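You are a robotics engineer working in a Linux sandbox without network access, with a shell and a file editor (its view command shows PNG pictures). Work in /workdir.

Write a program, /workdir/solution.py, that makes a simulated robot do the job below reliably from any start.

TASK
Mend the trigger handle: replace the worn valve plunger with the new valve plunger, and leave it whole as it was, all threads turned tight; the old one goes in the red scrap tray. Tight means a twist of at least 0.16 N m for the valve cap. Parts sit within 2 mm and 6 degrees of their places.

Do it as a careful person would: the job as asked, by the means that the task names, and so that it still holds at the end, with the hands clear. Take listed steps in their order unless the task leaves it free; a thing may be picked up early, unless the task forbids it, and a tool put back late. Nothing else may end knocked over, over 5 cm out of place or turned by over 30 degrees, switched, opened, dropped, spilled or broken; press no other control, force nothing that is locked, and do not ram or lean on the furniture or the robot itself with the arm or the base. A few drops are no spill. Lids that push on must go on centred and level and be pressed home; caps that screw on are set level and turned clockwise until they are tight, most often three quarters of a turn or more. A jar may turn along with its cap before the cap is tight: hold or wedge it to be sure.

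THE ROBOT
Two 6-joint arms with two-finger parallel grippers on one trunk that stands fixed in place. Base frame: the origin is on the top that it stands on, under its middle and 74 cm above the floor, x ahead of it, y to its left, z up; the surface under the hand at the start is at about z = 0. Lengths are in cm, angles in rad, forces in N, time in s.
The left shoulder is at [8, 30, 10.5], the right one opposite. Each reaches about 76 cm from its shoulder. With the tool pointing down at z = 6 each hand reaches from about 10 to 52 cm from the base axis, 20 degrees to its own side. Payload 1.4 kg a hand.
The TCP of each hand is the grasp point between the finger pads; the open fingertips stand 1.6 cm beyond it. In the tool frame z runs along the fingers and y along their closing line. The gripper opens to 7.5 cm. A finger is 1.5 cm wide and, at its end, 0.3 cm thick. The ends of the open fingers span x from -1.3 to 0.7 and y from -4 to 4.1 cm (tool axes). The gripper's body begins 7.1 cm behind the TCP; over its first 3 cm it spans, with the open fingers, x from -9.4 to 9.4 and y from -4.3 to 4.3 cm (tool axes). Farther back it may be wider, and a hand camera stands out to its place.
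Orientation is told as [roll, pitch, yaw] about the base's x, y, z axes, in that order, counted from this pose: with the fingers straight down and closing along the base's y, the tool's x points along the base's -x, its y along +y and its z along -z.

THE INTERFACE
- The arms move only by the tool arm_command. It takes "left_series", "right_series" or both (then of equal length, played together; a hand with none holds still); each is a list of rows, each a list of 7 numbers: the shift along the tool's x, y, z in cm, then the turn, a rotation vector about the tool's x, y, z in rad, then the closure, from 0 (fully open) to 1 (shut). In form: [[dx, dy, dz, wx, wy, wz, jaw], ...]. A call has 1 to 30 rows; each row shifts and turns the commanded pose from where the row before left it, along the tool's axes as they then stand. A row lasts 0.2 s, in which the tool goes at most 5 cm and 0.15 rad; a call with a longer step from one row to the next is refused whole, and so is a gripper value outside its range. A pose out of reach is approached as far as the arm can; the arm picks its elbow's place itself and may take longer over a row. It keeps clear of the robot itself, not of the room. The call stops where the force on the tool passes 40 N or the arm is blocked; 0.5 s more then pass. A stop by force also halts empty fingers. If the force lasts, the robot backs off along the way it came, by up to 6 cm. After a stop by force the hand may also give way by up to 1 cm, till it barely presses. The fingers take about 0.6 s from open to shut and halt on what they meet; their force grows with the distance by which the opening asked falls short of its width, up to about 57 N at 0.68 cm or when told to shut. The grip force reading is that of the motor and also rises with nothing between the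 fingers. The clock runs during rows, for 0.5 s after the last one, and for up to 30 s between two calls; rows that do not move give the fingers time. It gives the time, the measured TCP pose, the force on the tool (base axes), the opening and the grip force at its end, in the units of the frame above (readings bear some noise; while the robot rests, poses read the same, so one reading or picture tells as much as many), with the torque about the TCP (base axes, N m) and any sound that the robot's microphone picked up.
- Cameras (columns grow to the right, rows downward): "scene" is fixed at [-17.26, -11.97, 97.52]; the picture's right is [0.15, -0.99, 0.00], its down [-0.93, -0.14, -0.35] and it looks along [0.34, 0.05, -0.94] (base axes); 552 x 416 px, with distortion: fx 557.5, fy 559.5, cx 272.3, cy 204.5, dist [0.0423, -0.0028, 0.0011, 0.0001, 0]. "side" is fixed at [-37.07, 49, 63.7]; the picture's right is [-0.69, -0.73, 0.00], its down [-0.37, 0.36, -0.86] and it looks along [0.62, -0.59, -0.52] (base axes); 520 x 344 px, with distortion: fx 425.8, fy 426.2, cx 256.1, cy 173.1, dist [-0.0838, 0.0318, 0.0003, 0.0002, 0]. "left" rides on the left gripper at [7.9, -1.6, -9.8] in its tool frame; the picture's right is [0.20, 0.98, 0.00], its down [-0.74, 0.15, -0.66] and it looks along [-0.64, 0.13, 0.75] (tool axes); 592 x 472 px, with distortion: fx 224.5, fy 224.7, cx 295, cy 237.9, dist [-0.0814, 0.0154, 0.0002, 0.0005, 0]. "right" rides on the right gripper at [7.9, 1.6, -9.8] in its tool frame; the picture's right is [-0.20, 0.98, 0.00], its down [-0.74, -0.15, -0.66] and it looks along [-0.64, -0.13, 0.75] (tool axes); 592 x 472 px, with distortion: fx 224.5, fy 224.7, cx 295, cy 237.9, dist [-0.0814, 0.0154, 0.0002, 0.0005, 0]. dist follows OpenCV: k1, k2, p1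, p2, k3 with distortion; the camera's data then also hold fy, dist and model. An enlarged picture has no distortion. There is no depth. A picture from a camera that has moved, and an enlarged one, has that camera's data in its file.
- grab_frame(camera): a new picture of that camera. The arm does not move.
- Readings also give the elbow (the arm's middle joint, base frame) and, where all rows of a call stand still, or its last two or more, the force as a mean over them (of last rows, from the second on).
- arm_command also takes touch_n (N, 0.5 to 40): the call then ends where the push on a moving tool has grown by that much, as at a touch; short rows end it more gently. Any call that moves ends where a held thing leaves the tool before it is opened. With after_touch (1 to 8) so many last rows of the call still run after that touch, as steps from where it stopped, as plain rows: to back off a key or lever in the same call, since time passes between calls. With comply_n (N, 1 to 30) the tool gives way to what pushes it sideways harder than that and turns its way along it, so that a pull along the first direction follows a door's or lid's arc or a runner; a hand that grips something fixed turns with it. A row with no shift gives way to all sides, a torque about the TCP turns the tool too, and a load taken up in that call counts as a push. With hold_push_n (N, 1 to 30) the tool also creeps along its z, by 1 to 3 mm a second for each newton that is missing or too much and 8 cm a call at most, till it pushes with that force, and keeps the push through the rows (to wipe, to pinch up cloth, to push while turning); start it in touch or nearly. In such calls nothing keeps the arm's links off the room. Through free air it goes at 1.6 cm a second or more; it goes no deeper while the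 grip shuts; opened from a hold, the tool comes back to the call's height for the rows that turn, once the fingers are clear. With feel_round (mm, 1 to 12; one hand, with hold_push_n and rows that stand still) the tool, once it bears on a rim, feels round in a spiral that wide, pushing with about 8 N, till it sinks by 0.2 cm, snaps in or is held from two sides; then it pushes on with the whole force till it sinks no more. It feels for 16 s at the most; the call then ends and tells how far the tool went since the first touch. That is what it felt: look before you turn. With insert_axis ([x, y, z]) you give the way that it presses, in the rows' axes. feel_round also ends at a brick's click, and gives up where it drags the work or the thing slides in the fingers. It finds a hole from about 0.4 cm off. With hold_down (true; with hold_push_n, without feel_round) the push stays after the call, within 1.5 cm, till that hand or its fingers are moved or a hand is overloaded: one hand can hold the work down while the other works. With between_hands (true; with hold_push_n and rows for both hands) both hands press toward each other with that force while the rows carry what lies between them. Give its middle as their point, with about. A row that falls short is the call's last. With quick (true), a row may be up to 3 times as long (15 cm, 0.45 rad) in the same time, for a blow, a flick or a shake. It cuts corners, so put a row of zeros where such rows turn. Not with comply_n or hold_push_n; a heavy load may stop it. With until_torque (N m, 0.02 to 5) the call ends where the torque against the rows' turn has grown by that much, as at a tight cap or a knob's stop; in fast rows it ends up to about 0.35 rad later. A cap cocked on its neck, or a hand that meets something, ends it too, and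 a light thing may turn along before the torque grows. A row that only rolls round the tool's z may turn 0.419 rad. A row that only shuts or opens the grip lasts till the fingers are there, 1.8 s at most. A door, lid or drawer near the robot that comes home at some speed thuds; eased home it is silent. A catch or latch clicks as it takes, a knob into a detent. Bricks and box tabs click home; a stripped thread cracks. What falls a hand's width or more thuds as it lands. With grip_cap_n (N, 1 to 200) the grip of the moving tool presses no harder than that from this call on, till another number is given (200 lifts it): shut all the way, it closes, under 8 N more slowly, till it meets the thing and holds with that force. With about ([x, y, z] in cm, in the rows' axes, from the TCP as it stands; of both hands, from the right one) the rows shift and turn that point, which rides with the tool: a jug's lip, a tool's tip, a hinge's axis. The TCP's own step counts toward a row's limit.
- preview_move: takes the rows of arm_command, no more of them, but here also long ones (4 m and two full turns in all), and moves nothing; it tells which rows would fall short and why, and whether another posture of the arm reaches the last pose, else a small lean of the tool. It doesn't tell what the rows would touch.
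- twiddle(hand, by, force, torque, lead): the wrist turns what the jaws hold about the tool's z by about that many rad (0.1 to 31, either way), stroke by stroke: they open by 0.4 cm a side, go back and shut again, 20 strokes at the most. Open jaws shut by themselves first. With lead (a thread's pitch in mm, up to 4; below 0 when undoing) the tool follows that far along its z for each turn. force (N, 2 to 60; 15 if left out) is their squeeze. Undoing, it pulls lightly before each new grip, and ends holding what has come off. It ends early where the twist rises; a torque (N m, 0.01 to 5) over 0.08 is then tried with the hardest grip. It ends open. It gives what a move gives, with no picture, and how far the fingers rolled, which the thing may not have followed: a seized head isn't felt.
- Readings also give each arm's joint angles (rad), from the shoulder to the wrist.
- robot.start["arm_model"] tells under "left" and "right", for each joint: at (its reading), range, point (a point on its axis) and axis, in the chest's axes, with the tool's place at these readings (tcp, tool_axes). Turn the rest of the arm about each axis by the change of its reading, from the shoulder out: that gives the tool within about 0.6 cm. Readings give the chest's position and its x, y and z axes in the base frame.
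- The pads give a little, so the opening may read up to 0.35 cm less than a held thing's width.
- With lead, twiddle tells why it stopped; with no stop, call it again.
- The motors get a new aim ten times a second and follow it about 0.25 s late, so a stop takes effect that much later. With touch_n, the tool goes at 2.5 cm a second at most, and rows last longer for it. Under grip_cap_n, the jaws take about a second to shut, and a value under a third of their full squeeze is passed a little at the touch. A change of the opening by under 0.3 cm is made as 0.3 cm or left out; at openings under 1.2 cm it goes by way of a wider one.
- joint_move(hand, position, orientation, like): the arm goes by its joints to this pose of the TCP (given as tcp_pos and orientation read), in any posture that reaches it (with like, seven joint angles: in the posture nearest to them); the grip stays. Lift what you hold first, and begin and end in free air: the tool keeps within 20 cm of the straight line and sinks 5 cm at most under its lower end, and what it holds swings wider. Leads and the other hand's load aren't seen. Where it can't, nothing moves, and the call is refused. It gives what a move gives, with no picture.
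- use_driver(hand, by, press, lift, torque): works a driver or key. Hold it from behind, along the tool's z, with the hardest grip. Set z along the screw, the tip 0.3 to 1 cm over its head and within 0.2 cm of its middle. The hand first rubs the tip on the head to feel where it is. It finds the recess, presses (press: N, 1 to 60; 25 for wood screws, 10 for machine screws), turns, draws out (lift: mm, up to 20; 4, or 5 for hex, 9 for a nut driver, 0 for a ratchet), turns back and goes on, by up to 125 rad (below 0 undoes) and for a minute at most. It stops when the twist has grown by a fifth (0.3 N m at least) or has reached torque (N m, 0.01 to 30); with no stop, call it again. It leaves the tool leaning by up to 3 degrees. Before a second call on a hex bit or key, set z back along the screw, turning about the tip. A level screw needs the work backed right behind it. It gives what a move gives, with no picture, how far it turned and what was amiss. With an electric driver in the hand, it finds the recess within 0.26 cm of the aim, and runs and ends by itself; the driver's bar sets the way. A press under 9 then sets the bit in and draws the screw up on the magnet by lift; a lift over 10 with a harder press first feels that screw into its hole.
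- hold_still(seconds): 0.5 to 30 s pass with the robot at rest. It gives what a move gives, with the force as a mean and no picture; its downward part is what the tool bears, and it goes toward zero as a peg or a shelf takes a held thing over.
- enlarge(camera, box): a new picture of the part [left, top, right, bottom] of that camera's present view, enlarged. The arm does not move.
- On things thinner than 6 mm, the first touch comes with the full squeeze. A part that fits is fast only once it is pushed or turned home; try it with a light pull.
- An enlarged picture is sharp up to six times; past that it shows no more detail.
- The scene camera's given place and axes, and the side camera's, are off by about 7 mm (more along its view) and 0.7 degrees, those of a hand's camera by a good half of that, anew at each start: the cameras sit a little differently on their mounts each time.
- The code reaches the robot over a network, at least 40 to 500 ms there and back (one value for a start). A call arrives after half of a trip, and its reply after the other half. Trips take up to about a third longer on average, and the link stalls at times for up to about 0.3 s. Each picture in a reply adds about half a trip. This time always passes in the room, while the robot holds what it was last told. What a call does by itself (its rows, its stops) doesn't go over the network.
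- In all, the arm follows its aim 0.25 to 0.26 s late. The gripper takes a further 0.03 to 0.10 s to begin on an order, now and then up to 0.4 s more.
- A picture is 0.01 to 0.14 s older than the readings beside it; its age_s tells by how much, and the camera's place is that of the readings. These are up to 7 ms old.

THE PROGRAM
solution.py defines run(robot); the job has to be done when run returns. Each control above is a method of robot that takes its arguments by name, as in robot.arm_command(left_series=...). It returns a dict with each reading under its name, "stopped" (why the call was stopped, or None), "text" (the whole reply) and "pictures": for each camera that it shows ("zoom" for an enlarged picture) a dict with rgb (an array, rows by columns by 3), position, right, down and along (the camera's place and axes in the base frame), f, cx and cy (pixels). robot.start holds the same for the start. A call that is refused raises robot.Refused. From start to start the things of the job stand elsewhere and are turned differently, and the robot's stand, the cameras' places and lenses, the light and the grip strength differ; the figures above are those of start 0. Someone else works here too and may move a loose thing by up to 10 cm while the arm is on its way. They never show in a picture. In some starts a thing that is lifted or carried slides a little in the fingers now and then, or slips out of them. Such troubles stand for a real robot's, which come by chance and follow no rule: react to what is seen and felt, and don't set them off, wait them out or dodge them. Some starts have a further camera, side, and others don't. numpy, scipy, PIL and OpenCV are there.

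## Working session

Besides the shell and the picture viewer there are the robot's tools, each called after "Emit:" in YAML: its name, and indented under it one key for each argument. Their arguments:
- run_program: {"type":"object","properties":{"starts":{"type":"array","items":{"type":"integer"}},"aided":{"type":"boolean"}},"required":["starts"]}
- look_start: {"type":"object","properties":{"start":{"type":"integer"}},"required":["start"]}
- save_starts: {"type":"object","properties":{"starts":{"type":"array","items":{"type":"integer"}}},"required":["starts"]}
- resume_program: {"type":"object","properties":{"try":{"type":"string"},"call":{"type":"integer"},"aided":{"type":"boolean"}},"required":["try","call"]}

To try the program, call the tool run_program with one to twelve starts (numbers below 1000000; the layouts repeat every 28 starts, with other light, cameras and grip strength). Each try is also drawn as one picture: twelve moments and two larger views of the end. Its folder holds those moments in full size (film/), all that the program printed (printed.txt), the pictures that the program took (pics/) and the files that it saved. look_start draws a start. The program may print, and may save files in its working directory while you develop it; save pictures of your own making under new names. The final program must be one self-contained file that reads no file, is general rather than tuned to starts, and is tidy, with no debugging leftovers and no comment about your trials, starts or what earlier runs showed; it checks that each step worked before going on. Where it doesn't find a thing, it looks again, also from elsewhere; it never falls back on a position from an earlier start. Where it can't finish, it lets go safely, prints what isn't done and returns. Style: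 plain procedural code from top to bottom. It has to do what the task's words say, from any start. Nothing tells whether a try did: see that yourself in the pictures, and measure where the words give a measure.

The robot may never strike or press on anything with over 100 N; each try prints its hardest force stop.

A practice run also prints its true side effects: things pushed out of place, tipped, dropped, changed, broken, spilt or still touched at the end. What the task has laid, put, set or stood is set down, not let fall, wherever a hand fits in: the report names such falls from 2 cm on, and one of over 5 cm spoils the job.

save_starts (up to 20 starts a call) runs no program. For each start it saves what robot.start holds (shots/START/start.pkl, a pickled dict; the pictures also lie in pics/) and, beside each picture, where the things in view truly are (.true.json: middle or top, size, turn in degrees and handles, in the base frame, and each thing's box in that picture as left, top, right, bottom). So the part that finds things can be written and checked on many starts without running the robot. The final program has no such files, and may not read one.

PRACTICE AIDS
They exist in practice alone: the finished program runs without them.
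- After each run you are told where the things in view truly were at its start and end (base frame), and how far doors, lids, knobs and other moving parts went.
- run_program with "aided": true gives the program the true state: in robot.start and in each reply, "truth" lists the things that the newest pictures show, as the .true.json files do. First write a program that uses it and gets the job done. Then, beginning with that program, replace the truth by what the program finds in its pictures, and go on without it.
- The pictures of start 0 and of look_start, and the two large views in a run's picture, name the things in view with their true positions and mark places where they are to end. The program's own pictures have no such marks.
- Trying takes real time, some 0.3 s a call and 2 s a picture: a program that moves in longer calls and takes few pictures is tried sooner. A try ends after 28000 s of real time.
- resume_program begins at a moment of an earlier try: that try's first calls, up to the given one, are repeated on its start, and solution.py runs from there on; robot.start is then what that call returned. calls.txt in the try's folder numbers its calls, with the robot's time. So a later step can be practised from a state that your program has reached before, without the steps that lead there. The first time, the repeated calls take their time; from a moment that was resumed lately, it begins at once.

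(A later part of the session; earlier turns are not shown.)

```bash
cd /workdir; cat src/b_survey.py src/d_edges.py
```

```text
# ---------------------------------------------------------------- finding the big things

def probes(*groups):
    """Rows of x, y, z, colour, weight: where a thing shows a colour, or (weight below 0) does not."""
    return np.vstack([np.c_[points, np.tile([colour, weight / len(points)], (len(points), 1))]
                      for points, colour, weight in groups])


def on_leaflet(places):
    """Points on the leaflet's leaning face, from (across, share of its height)."""
    places = np.asarray(places, float)
    return np.c_[places[:, 0], 15.1 * places[:, 1] - 9.65, 26.5 * places[:, 1]]


HANDLE_PROBES = probes(
    ([[0, 0, 8.2]], YELLOW, 2), (lattice([-0.7, 0.7], [-0.7, 0.7], [8.2]), YELLOW, 2),
    (lattice([-3, 3], [-3, 3], [8.2]), YELLOW, -1), (lattice(np.arange(-10.5, -2.9, 1.5), [0], [5]), ORANGE, 4),
    (lattice([-16, -9, -5, 2, 9, 11], [-2.2, 2.2], [0.8]), WHITE, 2), (lattice([-13.5, 6.1], [-1, 1], [5.6]), DARK, 1),
    (lattice([-15, -8, 0, 9], [-5, 5], [0]), GREEN, 1), (lattice([-15, -8, 0, 9], [-6, 6], [0]), WHITE, -3))
TRAY_PROBES = probes(
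    ([[0, 0, 1.5]], RED, 1), (lattice([-6, -3, 0, 3, 6], [-4, 0, 4], [2]), RED, 6),
    (lattice([-8.5, 8.5], [-3, 0, 3], [2]), RED, -2), (lattice([-5, 0, 5], [-6.5, 6.5], [2]), RED, -2))
LEAFLET_FACE = on_leaflet(lattice(np.linspace(-20, 20, 9), [0.04, 0.4, 0.8, 0.96]))
LEAFLET_PRINT = on_leaflet([[-19, 0.11], [-17, 0.1], [-4, 0.59], [-2, 0.56], [8.5, 0.57], [10.5, 0.54], [-2, 0.28]])
LEAFLET_PROBES = probes(
    (on_leaflet([[0, 0.4]]), GREEN, -0.1), (LEAFLET_FACE, WHITE, 5), (LEAFLET_FACE, GREEN, -8),
    (LEAFLET_PRINT, ORANGE, 4), (LEAFLET_PRINT, WHITE, -5),
    (lattice(np.linspace(-20, 20, 9), [-10.7, -13], [0]), GREEN, 3),
    (lattice(np.linspace(-20, 20, 9), [-10.7], [0]), WHITE, -2),
    (on_leaflet(lattice([-22, 22], [0.05, 0.2, 0.35, 0.5])), GREEN, 2))


def agreement(views, marks, places):
    """How well the views bear out a thing at each place (x, y, yaw): about 1 for each view that shows it whole."""
    cos, sin = np.cos(places[:, 2:]), np.sin(places[:, 2:])
    points = np.stack([places[:, :1] + cos * marks[:, 0] - sin * marks[:, 1],
                       places[:, 1:2] + sin * marks[:, 0] + cos * marks[:, 1], 0 * cos + marks[:, 2]], -1)
    total = np.zeros(len(places))
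    for view in views:
        local = carry(inverse(view.pose), points)
        row, column, seen = pixel_index(view, to_pixels(view, local))
        seen &= local[..., 2] < view.robot[row, column]
        total += (colour_maps(view)[row, column, marks[:, 3].astype(int)] * seen) @ marks[:, 4]
    return total / np.abs(marks[marks[:, 4] > 0, 4]).sum()


def locate(views, marks, pitch, middle=(30, 0), reach=80):
    """The place (x, y, yaw) that fits the views best, and its score. The first mark must lie over the origin."""
    spots = lattice(np.arange(-reach, reach, pitch), np.arange(-reach, reach, pitch), [0]) + [*middle, 0]
    if marks[0, 4] > 0:
        spots = spots[agreement(views, marks[:1], spots) > 0.3]
    else:
        spots = spots[spots[:, 0] > 0]
    if not len(spots):
        return None, 0
    places = np.vstack([spots + [0, 0, yaw] for yaw in np.arange(0, 2 * np.pi, np.pi / 12)])
    scores = np.concatenate([agreement(views, marks, part) for part in np.array_split(places, len(places) // 3000 + 1)])
    best, best_score = None, 0
    for place in places[np.argsort(-scores)[:25]]:
        for scale in (0.6, 0.4, 0.2):
            near = place + lattice(*[np.arange(-2, 3)] * 3) * scale * [pitch, pitch, 0.2]
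            scores = agreement(views, marks, near)
            place = near[scores >= scores.max() - 0.01].mean(0)
        if scores.max() > best_score:
            best, best_score = place, scores.max()
    return best, best_score



def survey(job):
    """Find the handle, the leaflet and the tray, and take the arm that is nearer to the valve."""
    views = {name: make_view(picture) for name, picture in job.robot.start["pictures"].items()}
    for view in views.values():
        view.robot = robot_depth(view, [job.arm, job.other])
    fixed = [views[name] for name in job.cameras]
    for name, marks, pitch, among, least in (("leaflet", LEAFLET_PROBES, 3, list(views.values()), 0.45),
                                             ("handle", HANDLE_PROBES, 1, fixed, 0.45),
                                             ("tray", TRAY_PROBES, 2, fixed, 0.5)):
        place, score = locate(among, marks, pitch)
        if score > least:
            job.places[name] = flat(*place)
    if "handle" not in job.places:
        raise Unfinished("the trigger handle was not found")
    if job.places["handle"][1, 3] > 0:
        job.arm, job.other = job.other, job.arm
    job.views = fixed

# ---------------------------------------------------------------- fitting a thing's edges to a picture

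CLAMPS = -13.86, 6.23       # where the handle's two clamps stand along its x
SEAM = 0.95                 # the height of the dark line round the cap

# Mixes of red, green and blue that are higher inside an edge than outside it.
PALE, DIM, BRIGHT, RUSTY, GOLDEN, BLUISH, UNGREEN = range(7)
MIXES = np.array([[1, -0.6, 1], [-0.6, -0.6, -0.6], [0.6, 0.6, 0.6], [1.2, -1, -0.4], [0.8, 0.3, -1.1],
                  [-0.5, -0.7, 1.2], [1.4, -1.9, 0.5]], np.float32)


def line_edge(start, end, outward, count, mix):
    """Edge points as rows of place, direction, outward side and colour mix."""
    start, end = np.array(start, float), np.array(end, float)
    places = start + (np.arange(count)[:, None] + 0.5) / count * (end - start)
    return np.c_[places, np.tile([*unit(end - start), *outward, mix], (count, 1))]


def spokes_at(angles):
    return np.c_[np.cos(angles), np.sin(angles), 0 * angles]


def arc_edge(centre, radius, count, mix, middle=0.0, half=np.pi, outward=None):
    spokes = spokes_at(middle + half * (2 * (np.arange(count) + 0.5) / count - 1))
    sides = spokes if outward is None else np.tile(outward, (count, 1))
    return np.c_[np.array(centre) + radius * spokes, np.cross(UP, spokes), sides, np.full(count, mix)]


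def finger_edges(eye):
    """The outlines of the two open fingers in the tool frame, as the hand's camera has them."""
    far = [0.8, 3.79, 1.6], [1, 4.16, -1.68], [1.08, 5.03, -4], [-1.02, 3.75, 1.03], [-4.65, 3.75, -3.93]
    near = [0.78, 3.88, 1.6], [0.95, 4.36, -1.63], [1.09, 5.23, -4], [-1.16, 3.75, 1.03], [-3.75, 3.75, -3.93]
    edges = []
    for corners, side in ((far, -np.sign(eye[1])), (near, np.sign(eye[1]))):
        tip, knuckle, root, heel, back = np.array(corners) * [1, side, 1]
        edges += [line_edge(tip + 0.08 * (knuckle - tip), knuckle, [0, side, 0], 14, DIM),
                  line_edge(knuckle, root, [0, side, 0], 24, DIM), line_edge(heel, back, [0, -side, 0], 30, DIM)]
    return np.vstack(edges)


def handle_edges(eye, capped=True):
    """The edges of the clamped handle that an eye at this place in its frame can see."""
    edges = []
    for side, end in ((-1, -17.84), (1, 12.16)):
        edges.append(line_edge([-16.8, 3 * side, 0.72], [11.2, 3 * side, 0.72], [0, side, 0], 60, PALE))
        edges.append(line_edge([end, -2, 0.72], [end, 2, 0.72], [side, 0, 0], 14, PALE))
        for x in CLAMPS:
            z = 5.41 if side * (eye[0] - x) > 0.8 else 5.81
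            edges.append(line_edge([x + 0.8 * side, -2.2, z], [x + 0.8 * side, 2.2, z], [side, 0, 0], 18, DIM))
            z = 5.41 if side * eye[1] > 2.4 else 5.81
            edges.append(line_edge([x - 0.6, 2.41 * side, z], [x + 0.6, 2.41 * side, z], [0, side, 0], 7, DIM))
            if abs(eye[0] - x) < eye[2]:
                edges.append(arc_edge([x, 1.71 * side, 6], 0.4, 14, BRIGHT))
        angle = np.arctan2(eye[2] - 4.6, eye[1]) + side * np.arccos(1.36 / np.hypot(eye[1], eye[2] - 4.6))
        outward = np.array([0, np.cos(angle), np.sin(angle)])
        edges.append(line_edge([-11, 0, 4.6] + 1.36 * outward, [-2.2, 0, 4.6] + 1.36 * outward, outward, 24, RUSTY))
    if capped:
        edges.append(arc_edge([0, 0, 9.13], 1.45, 30, GOLDEN, np.arctan2(-eye[1], -eye[0]), np.pi / 2))
    edges = np.vstack(edges)
    rays = unit(eye - edges[:, :3])
    x, y, z = np.moveaxis(edges[:, None, :3] + rays[:, None] * np.arange(0.3, 16, 0.3)[:, None], 2, 0)
    level, mix, off_axis = edges[:, 2:3], edges[:, 9:], np.hypot(y, z - 4.5)
    hidden = (x > -12.2) & (x < -1.5) & (off_axis < 1.6) & (mix != RUSTY)
    hidden |= (level < 1) & (x > -17) & (x < 12.8) & (off_axis < np.where((x > -14.3) & (x < 4.9), 1.15, 0.8))
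    hidden |= (level < 1) & (x > -10) & (x < 0) & (np.abs(y) < 1) & (z > 1) & (z < 4)
    hidden |= (np.abs(x) < 1.9) & (np.abs(y) < 1.9) & (z > 1) & (z < 6.1)
    hidden |= (np.hypot(x, y) < 1.7) & (z > 5) & (z < 9.4) & (mix != GOLDEN)
    clamp = (np.abs(x[..., None] - CLAMPS).min(-1) < 0.95) & (np.abs(y) < 2.55) & (z < 6.1)
    hidden |= clamp & (mix != DIM) & (mix != BRIGHT) | clamp & (level < 1)
    return edges[~hidden.any(1)]


def ring_edges(eye, mix):
    """The edges of a plunger's sealing rings. Like the other parts, it stands on its origin."""
    toward = np.arctan2(eye[1], eye[0])
    return np.vstack([arc_edge(z * UP, radius, count, mix, toward, half, outward)
                      for low, high, radius in ((0.39, 0.77, 0.745), (1.38, 1.76, 0.745), (3.63, 4.14, 0.46))
                      for z, count, half, outward in ((low, 20, 1.25, -UP), (high, 14, 0.8, UP))])


def plunger_edges(eye, ring, metal):
    """The edges of the shoulder, the top and the rings."""
    return np.vstack([arc_edge(2.14 * UP, 0.74, 36, metal, np.arctan2(eye[1], eye[0]), 2.1),
                      arc_edge(4.4 * UP, 0.46, 30, metal), ring_edges(eye, ring)])


def spring_edges(eye):
    """The two sides of the spring's square wire, wherever no other coil stands next to them."""
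    turns = np.arange(129) / 16
    corners = 0.61 * spokes_at(2 * np.pi * turns) + np.outer(np.interp(turns, [0, 1, 7, 8], [0, 0.2, 2.4, 2.6]), UP)
    places = np.linspace(corners[:-1], corners[1:], 9, axis=1)[:, 1::2].reshape(-1, 3)
    along = np.repeat(unit(np.diff(corners, axis=0)), 4, 0)
    across = unit(np.cross(along, places - eye))
    half = 0.085 * np.maximum(np.abs((across * np.cross(along, UP)).sum(1)), np.abs(across[:, 2]))
    edges = np.vstack([np.c_[places + side * half[:, None] * across, along, side * across, [UNGREEN] * len(half)][::2]
                       for side in (-1, 1)])
    rays = unit(edges[:, :3] + 0.02 * edges[:, 6:9] - eye)
    return edges[(np.square(places - eye).sum(1) - np.square(rays @ (places - eye).T) > half ** 2).all(1)]


def cap_edges(eye):
    """The cap's lobed foot, its sides, and the chamfer round its top."""
    toward, angles = np.arctan2(eye[1], eye[0]), np.arange(144) * np.pi / 72
    rim = (1.46 + 0.04 * np.cos(12 * angles))[:, None] * spokes_at(angles)
    along = unit(np.roll(rim, -1, 0) - np.roll(rim, 1, 0))
    foot = np.c_[rim + 0.11 * UP, along, np.cross(along, UP), [GOLDEN] * len(rim)]
    aside = wrap(np.arctan2(eye[1] - rim[:, 1], eye[0] - rim[:, 0]) - toward)
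    return np.vstack([foot[np.abs(wrap(angles - toward)) < 1.1], arc_edge(3.08 * UP, 1.455, 40, BRIGHT, toward, 1),
                      arc_edge(3.2 * UP, 1.33, 24, DIM, toward, 1),
                      arc_edge(3.2 * UP, 1.372, 36, GOLDEN, toward + np.pi, 1),
                      *(line_edge(side + UP, side + 2.6 * UP, unit(side), 12, GOLDEN)
                        for side in rim[[aside.argmin(), aside.argmax()]])])


def outline_edges(eye, drums, ends, mix):
    """The outline, from any side, of drums (low, high, radius) on one axis, with their two ends (height, radius)."""
    toward, edges = np.arctan2(eye[1], eye[0]), []
    for low, high, radius in drums:
        half = np.arccos(min(radius / np.hypot(eye[0], eye[1]), 1))
        edges += [line_edge(radius * side + low * UP, radius * side + high * UP, side, 20, mix)
                  for side in spokes_at(toward + np.array([-half, half]))]
    for (z, radius), way in zip(ends, (-1, 1)):
        edges.append(arc_edge(z * UP, radius, 16, mix, toward + np.pi * (way * (eye[2] - z) > 0), 1.1, way * UP))
    return np.vstack(edges)


def standing_edges(name, eye):
    if name == "cap":
        return cap_edges(eye)
    if name == "spring":
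        return spring_edges(eye)
    return plunger_edges(eye, *((BLUISH, GOLDEN) if name == "new plunger" else (BRIGHT, RUSTY)))


def fallen_edges(name, eye):
    """A part's outline, and what tells its foot from its top: the cap's seam or the plunger's rings."""
    if name == "spring":
        return outline_edges(eye, [(0.1, 2.5, 0.68)], [(-0.05, 0.62), (2.65, 0.62)], UNGREEN)
    if name == "cap":
        seam = [arc_edge((SEAM + 0.03 * way) * UP, 1.47, 24, DIM, np.arctan2(eye[1], eye[0]), 1, way * UP)
                for way in (-1, 1)]
        return np.vstack([outline_edges(eye, [(0.15, 3, 1.48)], [(0.03, 1.42), (3.18, 1.38)], GOLDEN), *seam])
    return np.vstack([outline_edges(eye, [(0.25, 2.1, 0.74), (2.5, 4.3, 0.42)], [(0, 0.58), (4.5, 0.33)], UNGREEN),
                      ring_edges(eye, BLUISH if name == "new plunger" else BRIGHT)])


def behind_fingers(view, points):
    """Which points, given in the camera's frame, the fingers of its own hand hide."""
    camera, gap = view.grip
    x, y, z = np.moveaxis(carry(camera, points[:, None] * np.arange(0.6, 1, 0.008)[:, None]), 2, 0)
    rise, beside = 1.7 - z, np.abs(y) - gap / 2
    return ((rise > 0) & (beside > 0) & (beside < 0.4 + 0.2 * rise) & (x < 1) & (x > -0.8 - 0.7 * rise)).any(1)


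def edge_pixels(view, pose, edges):
    """Pixels of edge points of a thing at a pose, their outward normals, and whether they can be seen."""
    into = inverse(view.pose) @ pose
    local = carry(into, edges[:, :3])
    pixels = to_pixels(view, local)
    along, outward = (to_pixels(view, carry(into, edges[:, :3] + 0.02 * edges[:, i:i + 3])) - pixels for i in (3, 6))
    normals = along[:, ::-1] * [-1, 1] / (np.linalg.norm(along, axis=1)[:, None] + 1e-9)
    row, column, seen = pixel_index(view, pixels)
    if view.robot is not None:
        seen &= local[:, 2] < view.robot[row, column]
    if view.grip is not None:
        seen &= ~behind_fingers(view, local)
    return pixels, normals * np.sign((normals * outward).sum(1))[:, None], seen


def sample_mix(image, pixels, edges):
    """Each edge point's colour mix at its pixels (point, sample, xy)."""
    pixels = pixels.astype(np.float32)
    colours = cv2.remap(image, pixels[..., 0], pixels[..., 1], cv2.INTER_LINEAR, borderMode=cv2.BORDER_REPLICATE)
    return (colours * MIXES[edges[:, 9].astype(int), None]).sum(2)


def smoothed(view, blur):
    """The picture blurred, and brought to a common brightness by the bench's green."""
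    green = colour_maps(view)[..., GREEN] > 0.5
    gain = np.clip(120 / np.median(view.rgb[..., 1][green]), 0.7, 1.6) if green.mean() > 0.05 else 1
    return cv2.GaussianBlur(view.rgb.astype(np.float32) * np.float32(gain), (0, 0), blur)


def find_edges(image, pixels, normals, edges, width, grain):
    """How far along its normal each edge point's strongest nearby edge lies, and whether it has one."""
    offsets = np.arange(-width - 1.5, width + 1.6, 0.5) * grain
    across = pixels[:, None] + normals[:, None] * offsets[:, None]
    aside = grain * normals[:, None, ::-1] * [-1, 1]
    profile = sum(sample_mix(image, across + i * aside, edges) for i in (-1, 0, 1)) / 3
    drop, offsets = profile[:, :-4] - profile[:, 4:], offsets[2:-2]
    peaks = (drop[:, 1:-1] >= drop[:, :-2]) & (drop[:, 1:-1] >= drop[:, 2:]) & (drop[:, 1:-1] > 12)
    peak = 1 + (peaks * drop[:, 1:-1] * np.exp(-0.5 * (offsets[1:-1] / grain / width) ** 2)).argmax(1)
    before, top, after = (drop[np.arange(len(peak)), peak + i] for i in (-1, 0, 1))
    fraction = 0.25 * grain * (after - before) / np.maximum(2 * top - before - after, 1e-3)
    return offsets[peak] + np.clip(fraction, -grain, grain), peaks.any(1)


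def fit_edges(view, image, model, pose, prior, spread, widths, grain=1.0):
    """Move a thing from a pose till its edges lie on the picture's, held toward a prior pose by the six spreads.

    The result has the pose, its covariance, and how many of the visible edge points fit.
    """
    for width in widths:
        edges = model(carry(inverse(pose), view.pose[:3, 3]))
        pixels, normals, seen = edge_pixels(view, pose, edges)
        misses, found = find_edges(image, pixels, normals, edges, width, grain)
        targets, found = pixels + normals * misses[:, None], found & seen
        kinds, bleed = np.eye(len(MIXES))[edges[found, 9].astype(int)], np.zeros(len(MIXES))

        def residuals(trial):
            off = ((project(view, carry(trial, edges[found, :3])) - targets[found]) * normals[found]).sum(1)
            return np.r_[off / grain / 0.5 + kinds @ bleed, step_of(inverse(prior) @ trial) / spread]

        # Blur lets one colour bleed into the other, which shifts all edges of a mix alike.
        for _ in range(5):
            now = residuals(pose)
            slopes = np.array([residuals(pose @ nudge(step)) - now for step in 1e-3 * np.eye(6)]).T / 1e-3
            slopes = np.c_[slopes, np.vstack([kinds, np.zeros((6, len(MIXES)))])]
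            trust = np.r_[1 / (1 + (now[:-6] / max(0.7, width / 2.5)) ** 2), np.ones(6)]
            weight = slopes.T @ (slopes * trust[:, None]) + np.diag(np.r_[np.zeros(6), np.full(len(MIXES), 4)])
            step = -np.linalg.solve(weight, slopes.T @ (trust * now) + np.r_[np.zeros(6), 4 * bleed])
            pose, bleed = pose @ nudge(step), bleed + step[6:]
    fitting = int((np.abs(residuals(pose)[:-6]) < 1.3).sum())
    return SimpleNamespace(pose=pose, doubt=np.linalg.inv(weight)[:6, :6], fitting=fitting,
                           share=fitting / max(seen.sum(), 10))


def scatter_edges(view, model, guess, spread, blurs):
    """Poses near a guess whose edges lie on the picture's, found by scattering ever more finely; the best first."""
    edges = model(carry(inverse(guess), view.pose[:3, 3]))
    _, normals, seen = edge_pixels(view, guess, edges)
    keep = np.flatnonzero(seen)[::1 + seen.sum() // 160]
    if len(keep) < 10:
        return [guess]
    edges, normals, middle = edges[keep], normals[keep, None], edges[keep, :3].mean(0)
    random, steps, into = np.random.default_rng(0), np.zeros((40, 6)), inverse(view.pose) @ guess
    for level, blur in enumerate(blurs):
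        steps = np.vstack([steps, np.repeat(steps, 50, 0) + random.normal(size=(2000, 6)) * spread * 0.5 ** level])
        turns = Rotation.from_rotvec(steps[:, 3:]).as_matrix()
        points = ((edges[:, :3] - middle) @ turns.transpose(0, 2, 1)).transpose(1, 0, 2) + middle + steps[:, :3]
        pixels, image = to_pixels(view, carry(into, points)), smoothed(view, 0.7 * blur)
        drops = sample_mix(image, pixels - blur * normals, edges) - sample_mix(image, pixels + blur * normals, edges)
        scores = np.tanh(drops / 60).sum(0) - 0.5 * np.square(steps / (1.5 * spread)).sum(1)
        steps = steps[np.argsort(-scores)[:40]]
    return [guess @ frame(middle) @ nudge(step) @ frame(-middle) for step in steps[[0, 3, 10, 25, 39]]]


def fit_handle(view, guess, capped=True, rough=False):
    """The handle's pose in a hand's view, or None."""
    def model(eye):
        return handle_edges(eye, capped)

    image, spread = smoothed(view, 0.6), np.array([3, 3, 3, 0.15, 0.15, 0.3])
    fits = [] if rough else [fit_edges(view, image, model, guess, guess, spread, (4, 3, 2, 1.5))]
    if rough or fits[0].share < 0.75:
        scatter = np.array([0.8, 0.8, 1, 0.05, 0.05, 0.05]) * (1 if rough else 0.4)
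        for trial in scatter_edges(view, model, guess, scatter, (7, 5, 3.5, 2.5, 2) if rough else (4, 3, 2)):
            fits.append(fit_edges(view, image, model, trial, guess, spread, (4, 3, 2, 1.5)))
    best = max(fits, key=lambda fit: fit.fitting)
    return best if best.share > 0.62 and best.fitting > 80 else None


def fit_part(view, name, guess, spread, lowest=0.0):
    """A part's pose in an enlarged view, near a guess, or None. Edges below the lowest height are left out."""
    def model(eye):
        edges = standing_edges(name, eye)
        return edges[edges[:, 2] > lowest]

    looks, image, fits = PARTS[name].looks, smoothed(view, 1.0), []
    spread = np.array([*spread, 0.01 + np.ptp(looks[:2]) / 2])
    for roll in looks:
        rolled = guess @ flat(0, 0, roll)
        for trial in scatter_edges(view, model, rolled, spread, (10, 6, 4, 2.5, 2))[:1 + 4 // len(looks)]:
            fits.append(fit_edges(view, image, model, trial, rolled, spread, (4, 3, 2), 1.3))
    best = max(fits, key=lambda fit: fit.fitting)
    rolled = guess[:3, :3].T @ best.pose[:3, :3]
    best.pose = best.pose @ flat(0, 0, np.arctan2(rolled[0, 1] - rolled[1, 0], rolled[0, 0] + rolled[1, 1]))
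    return best if best.share > 0.5 and best.fitting > 30 else None


def fit_fallen(view, name, spot):
    """The pose of a part that lies on its side near a spot, its x pointing down, or None."""
    def model(eye):
        return fallen_edges(name, eye)

    part, image, fits = PARTS[name], smoothed(view, 1.0), []
    spread = np.array([0.3, 0.6, 0.6, 0.2, 0.02, 0.01])
    for yaw in np.arange(16) * np.pi / 8:
        guess = frame(spot + part.radius * UP, turn([0, 0, yaw]) @ turn([0, np.pi / 2, 0])) @ frame(-part.height / 2 * UP)
        trial = scatter_edges(view, model, guess, spread, (16, 10, 6, 3))[0]
        fits.append(fit_edges(view, image, model, trial, trial, spread, (6, 4, 3), 1.5))
    best = max(fits, key=lambda fit: fit.fitting)
    best.all = fits
    return best if best.share > 0.0 and best.fitting > 30 else None
```

```bash
cd /workdir; cat src/e_calib.py src/f_find.py; cat dev/build.sh dev/harness.py dev/x5.py dev/sub.py dev/r.py
```

```text
# ---------------------------------------------------------------- learning where the hand truly is

def fit_fingers(picture, views, camera):
    """The tool's pose in its camera's frame. In the mean of several pictures only the fingers stay sharp."""
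    view = make_view(picture)
    view.rgb = np.mean([view.rgb] + [other.rgb for other in views], 0).astype(np.uint8)
    view.pose, guess, image = np.eye(4), inverse(camera), smoothed(view, 0.6)
    spread = np.array([0.35, 0.35, 0.4, 0.005, 0.005, 0.005])
    best = max((fit_edges(view, image, finger_edges, trial, guess, spread, (4, 3, 2, 1.5))
                for trial in scatter_edges(view, finger_edges, guess, spread, (5, 3, 2))), key=lambda fit: fit.fitting)
    if best.share < 0.7:
        best.pose, best.doubt = guess, np.diag(spread ** 2)
    return best


def solve_calibration(arm, sightings, fingers, expected):
    """The arm's true chain, its camera's place and the handle's place that explain the sightings best.

    Each joint has an offset, and the whole arm stands shifted and tilted, such that ahead of it the tool is
    about where it is read.
    """
    spread = np.r_[0.005, 0.02, 0.02, 0.06, 0.02, 0.05, 2, 2, 1, [0.02] * 3, 1.5, 1.5, 0.07]
    angles, foot = np.array([sighting.angles for sighting in sightings]), frame(arm.read.points[0])
    ahead = np.array([0, 0, 1.8, 1.35, 1.57, 0])
    mounting = np.linalg.cholesky(2 * fingers.doubt + np.diag(np.square([0.01] * 3 + [0.001] * 3)))

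    def unpack(x):
        stand, read = foot @ nudge(x[6:12]) @ inverse(foot), arm.read
        chain = make_chain(read.zero - x[:6], carry(stand, read.points), read.axes @ stand[:3, :3].T, stand @ read.tool)
        return chain, inverse(fingers.pose @ nudge(mounting @ x[15:])), flat(*expected + x[12:15])

    def misses(x):
        chain, camera, handle = unpack(x)
        seen = [sighting.whiten @ step_of(inverse(tool @ camera @ sighting.handle) @ handle)
                for tool, sighting in zip(tool_pose(chain, angles), sightings)]
        shift = (tool_pose(chain, ahead) - tool_pose(arm.read, ahead))[:3, 3]
        return np.r_[np.ravel(seen), shift / 0.6, x[:15] / spread, x[15:]]

    result = least_squares(misses, np.zeros(21), loss="soft_l1", f_scale=1.5, x_scale=np.r_[spread, np.ones(6)],
                           max_nfev=40)
    return *unpack(result.x), np.linalg.norm(result.fun[:6 * len(sightings)].reshape(-1, 6), axis=1)


def make_sighting(arm, view, fit):
    """What a fit of the handle tells the calibration, weighted by its own doubt and the arm's unevenness."""
    lever = np.eye(6)
    lever[:3, 3:] = np.cross(np.eye(3), 9 * UP)
    doubt = 4 * fit.doubt + lever @ np.diag(np.square([0.05] * 3 + [0.003] * 3)) @ lever.T
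    return SimpleNamespace(angles=arm.angles + PLAY * arm.heading, handle=inverse(view.pose) @ fit.pose,
                           whiten=np.linalg.inv(np.linalg.cholesky(doubt)))


def look(job, camera=None, box=None):
    """A new view; that of the working hand has its camera where the calibration puts it."""
    arm = job.arm
    camera = camera or arm.hand
    if box is None:
        view = make_view(job.robot.grab_frame(camera=camera)["pictures"][camera])
    else:
        view = make_view(job.robot.enlarge(camera=camera, box=box)["pictures"]["zoom"])
    if camera == arm.hand:
        view.pose = tool_now(arm) @ arm.camera
    else:
        view.pose = job.shift @ view.pose
    if box is None:
        view.robot = robot_depth(view, [arm, job.other])
    else:
        view.grip = arm.camera, arm.gap
    return view


def hand_view(job, tool=None):
    """The working hand's camera as it stands, or with the tool at a pose; its picture is not a new one."""
    arm = job.arm
    view = make_view(job.robot.start["pictures"][arm.hand])
    view.pose = (tool_now(arm) if tool is None else tool) @ arm.camera
    return view


def look_closely(job, point, width):
    """An enlarged view from the working hand that is so many cm wide at the point; None if that is out of sight."""
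    view = hand_view(job)
    size, middle = np.array(view.rgb.shape[1::-1]), project(view, point)
    if not pixel_index(view, middle)[2]:
        return None
    depth = carry(inverse(view.pose), point)[2]
    half = size / 2 * np.clip(width * view.lens[0, 0] / depth / size[0], 0.17, 0.9)
    middle = np.clip(middle, half, size - half)
    return look(job, box=np.rint(np.r_[middle - half, middle + half]).astype(int).tolist())


def viewpoint(job, roll, lean, height, back):
    """A free posture from which the hand's camera has the valve in sight, or None."""
    arm, valve = job.arm, job.places["handle"][:3, 3]
    outward = turn([0, 0, bearing(arm, valve)])[:, 0]
    for shift in (0, 2.5, -2.5, 5, -5):
        point = valve + height * UP + shift * outward - back * turn([0, 0, roll]) @ outward
        posture = leaned(arm, aimed(arm, point, roll, lean))
        if posture is not None and crowding(job, posture, 4.5)[0][0] < 0.5:
            return posture
    return None


def calibrate(job):
    """Look at the handle from all round, to learn how the true arm and camera differ from their readings."""
    arm, surveyed, mount = job.arm, job.places["handle"], job.arm.camera
    sightings, views, postures = [], [], []
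    for roll, lean, height, back in ((0, 0.15, 16, 0), (0.8, 0.4, 20, 0), (1.3, 0.1, 14, 7), (1.5, 0, 13, 0),
                                     (0.6, 0, 12.5, 0), (-0.8, 0.4, 20, 0), (-1.3, 0.1, 14, 7), (-1.5, 0, 13, 0),
                                     (-0.6, 0, 12.5, 0)):
        posture = viewpoint(job, roll, lean, height if sightings else max(height, 16), back)
        if posture is None:
            continue
        travel(job, posture)
        view, guess = look(job), job.places["handle"]
        views.append(view)
        postures.append(arm.angles)
        if len(sightings) < 2:
            place, score = locate([view], HANDLE_PROBES, 0.6, guess[:2, 3], 8)
            guess = flat(*place) if score > 0.4 else guess
        fit = fit_handle(view, guess, rough=len(sightings) < 4)
        if fit:
            sightings.append(make_sighting(arm, view, fit))
            fingers = fit_fingers(job.robot.start["pictures"][arm.hand], views, mount)
            arm.true, arm.camera, job.places["handle"], job.misses = solve_calibration(
                arm, sightings, fingers, step_of(surveyed)[[0, 1, 5]])
    if len(sightings) < 4:
        raise Unfinished("the hand's camera did not make out the handle")
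    job.shift = frame(job.places["handle"][:3, 3] - surveyed[:3, 3])
    job.places.update({name: job.shift @ pose for name, pose in job.places.items() if name != "handle"})
    for view in job.views:
        view.pose = job.shift @ view.pose
    for view, posture in zip(views, postures):
        view.pose = tool_pose(arm.true, posture) @ arm.camera
    job.views += views


# ---------------------------------------------------------------- finding the small parts

CELL = 0.25
BENCH_X, BENCH_Y = np.arange(-10, 76, CELL), np.arange(-76, 76, CELL)
BENCH = lattice(BENCH_X, BENCH_Y, [0]).reshape(len(BENCH_X), len(BENCH_Y), 3)


def laid_flat(view, height):
    """For each cell of the bench at a height: its row and column in the view, and whether that shows it well."""
    local = carry(inverse(view.pose), BENCH + height * UP)
    row, column, seen = pixel_index(view, to_pixels(view, local))
    steep = np.linalg.norm(local, axis=-1) < 2.4 * (view.pose[2, 3] - height)
    return row, column, seen & steep & (local[..., 2] < view.robot[row, column])


def disc(radius):
    return cv2.getStructuringElement(cv2.MORPH_ELLIPSE, (2 * int(radius / CELL) + 1,) * 2)


def specks(job, view, name):
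    """Small things in a view that stand out from the green bench: how like the part each is, and its place."""
    radius, height = PARTS[name].radius, PARTS[name].height
    row, column, seen = laid_flat(view, height / 2)
    colours = smoothed(view, 0.6)[row, column]
    green = (colour_maps(view)[row, column, GREEN] > 0.3) & seen
    tint = np.clip(colours @ MIXES[UNGREEN] / 2 + 128, 0, 255).astype(np.uint8)
    around = cv2.medianBlur(tint, int(4 * (radius + 0.5) / CELL) | 1)
    excess = (tint.astype(np.float32) - around) * seen
    _, labels, sizes, _ = cv2.connectedComponentsWithStats(
        cv2.morphologyEx((excess > 14).astype(np.uint8), cv2.MORPH_CLOSE, disc(0.6)))
    known = [box for other, (_, boxes) in obstacles(job).items() if other != name for box in boxes]
    shares = sizes[:, cv2.CC_STAT_AREA] * CELL ** 2 / (2 * radius * height)
    found = []
    for label in np.flatnonzero((shares > 0.12) & (shares < 2.5) & (sizes[:, 2:4].max(1) * CELL < 2.5 * height)):
        speck = labels == label
        place = BENCH[speck].mean(0)
        if box_distance(known, place + UP) < 0.5:
            continue
        rim = cv2.dilate(speck.astype(np.uint8), disc(2.5)) > cv2.dilate(speck.astype(np.uint8), disc(1))
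        gold = np.percentile(colours[speck] @ [1, 0, -1], 85)
        hue = ramp(-gold, -25, -10) if name == "spring" else ramp(gold, -5, 60 if name == "cap" else 30)
        likeness = ramp(green[rim & seen].mean(), 0.5, 0.95) * ramp(excess[speck].max(), 14, 35) * hue
        if likeness > 0.1:
            found.append((likeness * ramp(shares[label], 0, 0.5), place))
    return found


def stances(job, hold, spot, lift, ignore, floor=0.0):
    """The ways to have a part upright at a spot and lifted over it, as (cost, the part's pose), the best first."""
    arm, found = job.arm, []
    for roll in np.linspace(-1.6, 1.6, 17):
        pose = frame(spot, turn([0, 0, bearing(arm, spot) + roll]))
        tool = pose @ inverse(hold)
        low = reach(arm, tool)
        high = None if low is None else leaned(arm, raised(tool, lift), low)
        if high is not None:
            cost, room = crowding(job, [low, high], floor, ignore)
            lean = np.linalg.norm(rotvec(tool[:3, :3].T @ tool_pose(arm.true, high)[:3, :3]))
            if room.min() > 0:
                found.append((cost.sum() + 0.1 * roll ** 2 + (lean if spot[2] < 1 else 20 * lean), pose))
    return sorted(found, key=lambda stance: stance[0])


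def hold_of(name, lean):
    """A part's pose in the tool frame when the fingers, leaning so far from straight down, grip it."""
    return inverse(frame(PARTS[name].grip * UP, turn([0, -lean, 0]) @ DOWN) @ frame(-PAD))


def lookout(job, spot, height=11):
    """Go where the hand's camera has a spot on the bench in sight; False where there is no such place."""
    arm, options = job.arm, []
    for roll, back, lean in lattice([0, -0.7, 0.7, -1.4, 1.4], [0, 4, 10], [0, 0.3]):
        ahead = turn([0, 0, bearing(arm, spot) + roll])[:, 0]
        posture = leaned(arm, aimed(arm, spot * [1, 1, 0] + height * UP - back * ahead, roll, lean))
        if posture is not None:
            cost, room = crowding(job, posture)
            if room[0] > 0.5:
                options.append((cost[0] + 0.2 * roll ** 2 + 0.1 * back + lean, posture))
    if options:
        travel(job, min(options, key=lambda option: option[0])[1])
    return bool(options)


def see_part(job, name, guess, spread, lowest=0.0):
    """A part's pose from an enlarged view, where it is within the spreads (x, y, z, two tilts) of the guess."""
    view = look_closely(job, carry(guess, PARTS[name].height / 2 * UP), 6.5 + 4 * spread[0])
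    fit = view and fit_part(view, name, guess, np.array(spread), lowest)
    return fit.pose if fit else None


def sight(job, name):
    """Look for a part on the bench near its noted place, and note where it stands; False if it does not."""
    spot = job.places[name][:3, 3]
    pose = see_part(job, name, frame(spot), [0.4, 0.4, 0.25, 0.02, 0.02])
    if pose is None:
        view = look(job)
        job.views.append(view)
        near = [speck for speck in specks(job, view, name) if np.linalg.norm(speck[1] - spot) < 12]
        for _, place in sorted(near, key=lambda speck: -speck[0])[:2]:
            if pose is None:
                pose = see_part(job, name, frame(place), [0.6, 0.6, 0.3, 0.02, 0.02])
    if pose is not None:
        job.places[name] = frame(pose[:3, 3])
    return pose is not None


def likeliest(job, name, ruled_out):
    """The place that the views together make likeliest for a part, with its score."""
    for view in job.views:
        if name not in view.specks:
            view.specks[name] = specks(job, view, name)
    found = [speck for view in job.views for speck in view.specks[name]]
    best = 0, None
    for _, place in found:
        near = np.array([(likeness, *other) for likeness, other in found if np.linalg.norm(other - place) < 2.5])
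        score = np.linalg.norm(near[:, 0])
        if score > best[0] and all(np.linalg.norm(place - other) > 3 for other in ruled_out):
            best = score, np.average(near[:, 1:], 0, near[:, 0])
    return best


def sweep_spots(job, first):
    """Spots from which the hand's camera covers the bench within the arm's reach, those near the first one first."""
    foot = job.arm.true.points[0] * [1, 1, 0]
    spots = [foot + radius * turn([0, 0, angle])[:, 0]
             for radius, count in ((14, 4), (28, 6), (42, 7)) for angle in np.linspace(-1.4, 1.4, count)]
    return sorted(spots, key=lambda spot: np.linalg.norm(spot - first))


def search(job, name):
    """Find a part on the bench: go and look where the views suggest it, and take more views where they do not."""
    last = job.places.pop(name, job.places["handle"])[:3, 3]
    ruled_out, spots = [], sweep_spots(job, last)
    while len(ruled_out) < 12:
        score, place = likeliest(job, name, ruled_out)
        if score > (0.55 if spots else 0.2):
            job.places[name] = frame(place)
            if lookout(job, place) and sight(job, name):
                return
            ruled_out.append(place)
            del job.places[name]
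        elif not spots:
            break
        elif lookout(job, spots.pop(0), 15):
            job.views += [look(job, camera) for camera in [job.arm.hand, *job.cameras[:len(spots) % 2]]]
    raise Unfinished(f"the {name} was not found")


def fresh_views(job):
    job.views = [look(job, camera) for camera in [job.arm.hand, *job.cameras]]


def find_tray(job):
    """Note where the tray stands now, from new views; more are taken as long as they do not show it."""
    spots = sweep_spots(job, job.places.get("tray", job.places["handle"])[:3, 3])
    while True:
        fresh_views(job)
        place, score = locate(job.views, TRAY_PROBES, 2)
        if score > 0.5:
            job.places["tray"] = flat(*place)
            return
        while spots and not lookout(job, spots[0], 15):
            del spots[0]
        if not spots:
            raise Unfinished("the scrap tray was not found")
        del spots[0]


def bare_spots(job):
    """Places on the bench with nothing but green to be seen round them, the handiest first."""
    bare = np.zeros(BENCH.shape[:2], bool)
    for view in job.views:
        row, column, seen = laid_flat(view, 0)
        bare |= seen & (colour_maps(view)[row, column, GREEN] > 0.3)
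    bare = cv2.morphologyEx(bare.astype(np.uint8), cv2.MORPH_CLOSE, disc(0.3))
    room = cv2.distanceTransform(bare, cv2.DIST_L2, 5)[::8, ::8].ravel() * CELL
    spots = BENCH[::8, ::8].reshape(-1, 3)
    for name, (_, boxes) in obstacles(job).items():
        room = np.minimum(room, box_distance(boxes, spots) - (2 if name in PARTS or name == "leaflet" else 0))
    radius = np.linalg.norm(spots - job.arm.true.points[0] * [1, 1, 0], axis=1)
    cost = 0.05 * np.linalg.norm(spots - job.places["handle"][:3, 3], axis=1) + 0.08 * np.abs(radius - 23)
    cost += 0.5 * np.maximum(6 - room, 0)
    order = np.argsort(cost)
    return spots[order[(room[order] > 3) & (np.abs(radius[order] - 27) < 11)]]
#!/bin/bash
cd /workdir
if [ -z "$1" ]; then cat src/*.py > solution.py; else cat src/*.py dev/harness.py "$@" > solution.py; fi
python -c "compile(open('solution.py').read(),'s','exec')"


# ================= development harness =================
import pickle,time,traceback,sys,functools
np.set_printoptions(precision=2,suppress=True,linewidth=220)
LOG=[];DEV=SimpleNamespace(truth={},now={},clock=0,job=None,tag='',calls=0,depth=0,stack=[])
class Spy:
    def __init__(s,robot): s._r=robot;s.start=robot.start;s.Refused=robot.Refused;s.see(robot.start)
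    def see(s,r):
        DEV.clock=r.get('clock',DEV.clock);DEV.reply=r
        if 'truth' in r and r.get('pictures'):
            DEV.now={t['name']:t for t in r['truth'] if 'centre' in t};DEV.truth.update(DEV.now)
        if r is not s.start:
            ex=[l for l in r['text'].split('\n') if l and l.split(':')[0] not in r and not l.startswith('truth') and 'joints allow' not in l]
            if ex and not r.get('pictures'): P('   !!',ex)
    def __getattr__(s,k):
        def f(**a):
            r=getattr(s._r,k)(**a);DEV.calls+=1;s.see(r)
            if k=='joint_move': P('RESYNC')
            return r
        return f
TRACE=open('trace.txt','w');_print=print
def P(*a): _print(f'[{DEV.clock:.0f}s c{DEV.calls}]'+' '*len(DEV.stack),*a,file=TRACE,flush=True)
def print(*a,**k): _print(*a,**k);P(*a)
def brief(x):
    if isinstance(x,np.ndarray) and x.shape==(4,4): return f'{x[:3,3]} tilt{np.degrees(x[:2,2]).round(1)}'
    if isinstance(x,(float,np.floating)): return f'{x:.2f}'
    if isinstance(x,(tuple,list)): return '('+', '.join(brief(y) for y in x)+')'
    return str(x)
def state(job):
    a=job.arm;t=tool_now(a)
    return f'tcp {brief(t)} slack {(slack_of(a)*1e3).round().astype(int)} gap {a.gap}'+(f' foot {brief(t@a.hold)}' if a.held else '')
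TN={'cap':'valve cap','spring':'valve spring','new plunger':'new valve plunger','worn plunger':'worn valve plunger'}
def true_of(name):
    t=DEV.now.get(TN[name]);return f"TRUE {t['centre']} tilt {t.get('tilt')} z {t.get('foot_top_z')}" if t else ''
_look=look
def look(job,camera=None,box=None):
    v=_look(job,camera,box);a=job.arm
    LOG.append(dict(tag='/'.join(DEV.stack),cam=camera or a.hand,box=box,jpg=cv2.imencode('.png',v.rgb)[1],pose=v.pose.copy(),lens=v.lens,dist=v.dist,angles=a.angles.copy(),heading=a.heading.copy(),slack=slack_of(a),tcp=a.tcp.copy(),true=a.true,camera=a.camera,gap=a.gap,held=a.held,hold=a.hold,truth=DEV.now,clock=DEV.clock,call=DEV.calls,places=dict(job.places),stack=list(job.stack),tool=tool_now(a)))
    return v
MOVES=[];_note=note
def note(job,reply):
    a=job.arm;before=a.angles;cmd=a.command
    try: return _note(job,reply)
    finally: MOVES.append(dict(tag='/'.join(DEV.stack),clock=DEV.clock,call=DEV.calls,before=before,q=a.angles,slack=slack_of(a),band=a.band.copy(),F=a.force,T=a.torque,gap=a.gap,held=a.held,tool=tool_now(a)))
_fit_part=fit_part
def fit_part(view,name,guess,spread,lowest=0.0):
    f=_fit_part(view,name,guess,spread,lowest);LOG[-1].setdefault('fits',[]).append(dict(name=name,guess=guess,spread=spread,lowest=lowest,fit=f))
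    P('fit',name,f'share {f.share:.2f} n {f.fitting} at {brief(f.pose)} d {(f.pose-guess)[:3,3]}' if f else 'NONE',true_of(name));return f
def trace(name,show_state=False,enter=False):
    fn=globals()[name]
    def w(job,*a,**k):
        DEV.job=job;args=' '.join(brief(x) for x in a if not(isinstance(x,np.ndarray) and x.shape in((4,4),(6,))))
        if enter: P('>',name,args);snap(job)
        DEV.stack.append(name)
        try: r=fn(job,*a,**k)
        finally: DEV.stack.pop()
        P(name,args,'->',brief(r),state(job) if show_state else '');return r
    globals()[name]=w
def snap(job):
    d={k:v for k,v in vars(job).items() if k!='robot'}
    d['views']=[SimpleNamespace(**{**vars(v),'maps':None}) for v in job.views]
    d['start']={k:v for k,v in job.robot.start.items()}
    pickle.dump(d,open(f'job_{DEV.calls}.pkl','wb'))
for _n in('search','unscrew','park','take_from_valve','take_from_bench','scrap','insert','screw_down'):
    if _n in globals(): trace(_n,enter=True)
for _n in('settle','lower','stir','close_on','travel','roll_round'): trace(_n,True)
for _n in('lookout','sight','crowded','stroke_range','twist_now'): trace(_n)
_cal=calibrate
def calibrate(job):
    DEV.stack.append('cal');P({k:step_of(v)[[0,1,5]] for k,v in job.places.items()});_cal(job);DEV.stack.pop();a=job.arm
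    P('cal',a.hand,np.degrees(a.read.zero-a.true.zero).round(1),'H',step_of(job.places['handle'])[[0,1,5]],getattr(job,'misses',np.zeros(0)).round(1),true_of('cap'))
_run=run
def run(robot):
    try: _run(Spy(robot))
    except Exception: traceback.print_exc(file=sys.stdout)
    pickle.dump(LOG,open('log.pkl','wb'));pickle.dump(MOVES,open('moves.pkl','wb'));P('END')

def restore(robot,run_name,call):
    d=pickle.load(open(f'/workdir/runs/{run_name}/job_{call}.pkl','rb'));now=robot.start
    robot.start=d.pop('start',None) or pickle.load(open(f"/workdir/shots/{run_name.split('start')[1]}/start.pkl",'rb'))
    job=SimpleNamespace(robot=robot,**d);DEV.calls=call;before=job.arm.tcp;take_readings(job.arm,now);P('restored, off by',(job.arm.tcp-before)[:3,3]);return job
def catch_up(job,run_name,call):
    """bring a restored job's arm to the state after a later call"""
    m=[m for m in pickle.load(open(f'/workdir/runs/{run_name}/moves.pkl','rb')) if m['call']<=call][-1];a=job.arm
    a.command=tool_pose(a.read,m['q']+m['slack']);a.band=m['band'];a.held=m['held'];a.jaw=1.0 if m['gap']<2.95 else round(1-m['gap']/7.5,3);DEV.calls=call
def tagged(tag,f):
    DEV.stack.append(tag)
    try: return f()
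    finally: DEV.stack.pop()
def valve_views(job,name,tag):
    hold=hold_of(name,0);set_jaw(job,PARTS[name].width+2.2);ways=valve_stances(job,name,hold)
    for c,pose in [ways[0],ways[len(ways)//2],ways[-3]]:
        hover(job,pose@inverse(hold),lift_of(job,name));tagged(tag,lambda:look_closely(job,job.valve+7.7*UP,7.5))
def drop(job,name,lean,roll):
    arm=job.arm
    for spot,roll in((s,r) for s in bare_spots(job) for r in(roll,0,-roll)):
        if any(np.linalg.norm(spot-p[:3,3])<8 for n,p in job.places.items() if n in PARTS): continue
        if box_distance(obstacles(job)['handle'][1],spot)<5: continue
        t=aimed(arm,spot+10*UP,roll,lean);q=reach(arm,t);q2=reach(arm,raised(t,-5))
        if q is None or q2 is None or crowding(job,q)[1][0]<0 or crowding(job,q2,0)[1][0]<-4.2: continue
        travel(job,q);straight(job,raised(t,-5));name,arm.held=arm.held,None;set_jaw(job,5);rise(job,8);job.views.append(look(job));look(job,'scene')
        T=DEV.truth[TN[name]];print(name,T);job.places[name]=frame(np.array(T['centre'])*[1,1,0]);return
    raise Unfinished("nowhere to drop")
def _run(robot):
    run_name,call=RUN;job=restore(robot,run_name,call);arm=job.arm
    valve_views(job,'spring','V spring')
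    take_from_valve(job,'spring');drop(job,'spring',.75,.3)
    valve_views(job,'worn plunger','V worn')
    take_from_valve(job,'worn plunger');drop(job,'worn plunger',.75,-.5)
    valve_views(job,'new plunger','V empty')
    take_from_bench(job,'cap');drop(job,'cap',.8,.6)
    take_from_bench(job,'new plunger');drop(job,'new plunger',.75,0)
    for name in PARTS:
        spot=job.places[name][:3,3];n=0
        for roll,back,h in((0,0,11),(1.2,0,11),(-1.2,0,11),(0,-3,11),(.6,4,11),(-.6,0,8)):
            ahead=turn([0,0,bearing(arm,spot)+roll])[:,0];q=leaned(arm,aimed(arm,spot+h*UP-back*ahead,roll))
            if q is not None and crowding(job,q)[1][0]>.5:
                travel(job,q)
                if n==0: tagged('W '+name,lambda:look(job))
                tagged('L '+name,lambda:look_closely(job,spot+UP,9));n+=1
def sub(f,a,b):
    f=f if '/' in f else __import__('glob').glob(f'/workdir/src/{f}*.py')[0]
    s=open(f).read();assert s.count(a)==1,(f,s.count(a),a);open(f,'w').write(s.replace(a,b))
def swap(f,name,new):
    """replace a top-level function"""
    import re
    f=f if '/' in f else __import__('glob').glob(f'/workdir/src/{f}*.py')[0]
    s=open(f).read();m=re.search(rf'^def {name}\(.*?(?=^\S|\Z)',s.replace('\n\n\n','\n\n\n'),re.S|re.M)
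    i=s.index(f'def {name}(');m=re.search(r'\n\n\n(?=\S)',s[i:]);j=i+m.start()+1 if m else len(s)
    open(f,'w').write(s[:i]+new.strip('\n')+'\n'+s[j:] if new.strip() else s[:i]+s[j+2:])
RUN='018_start13',84
```

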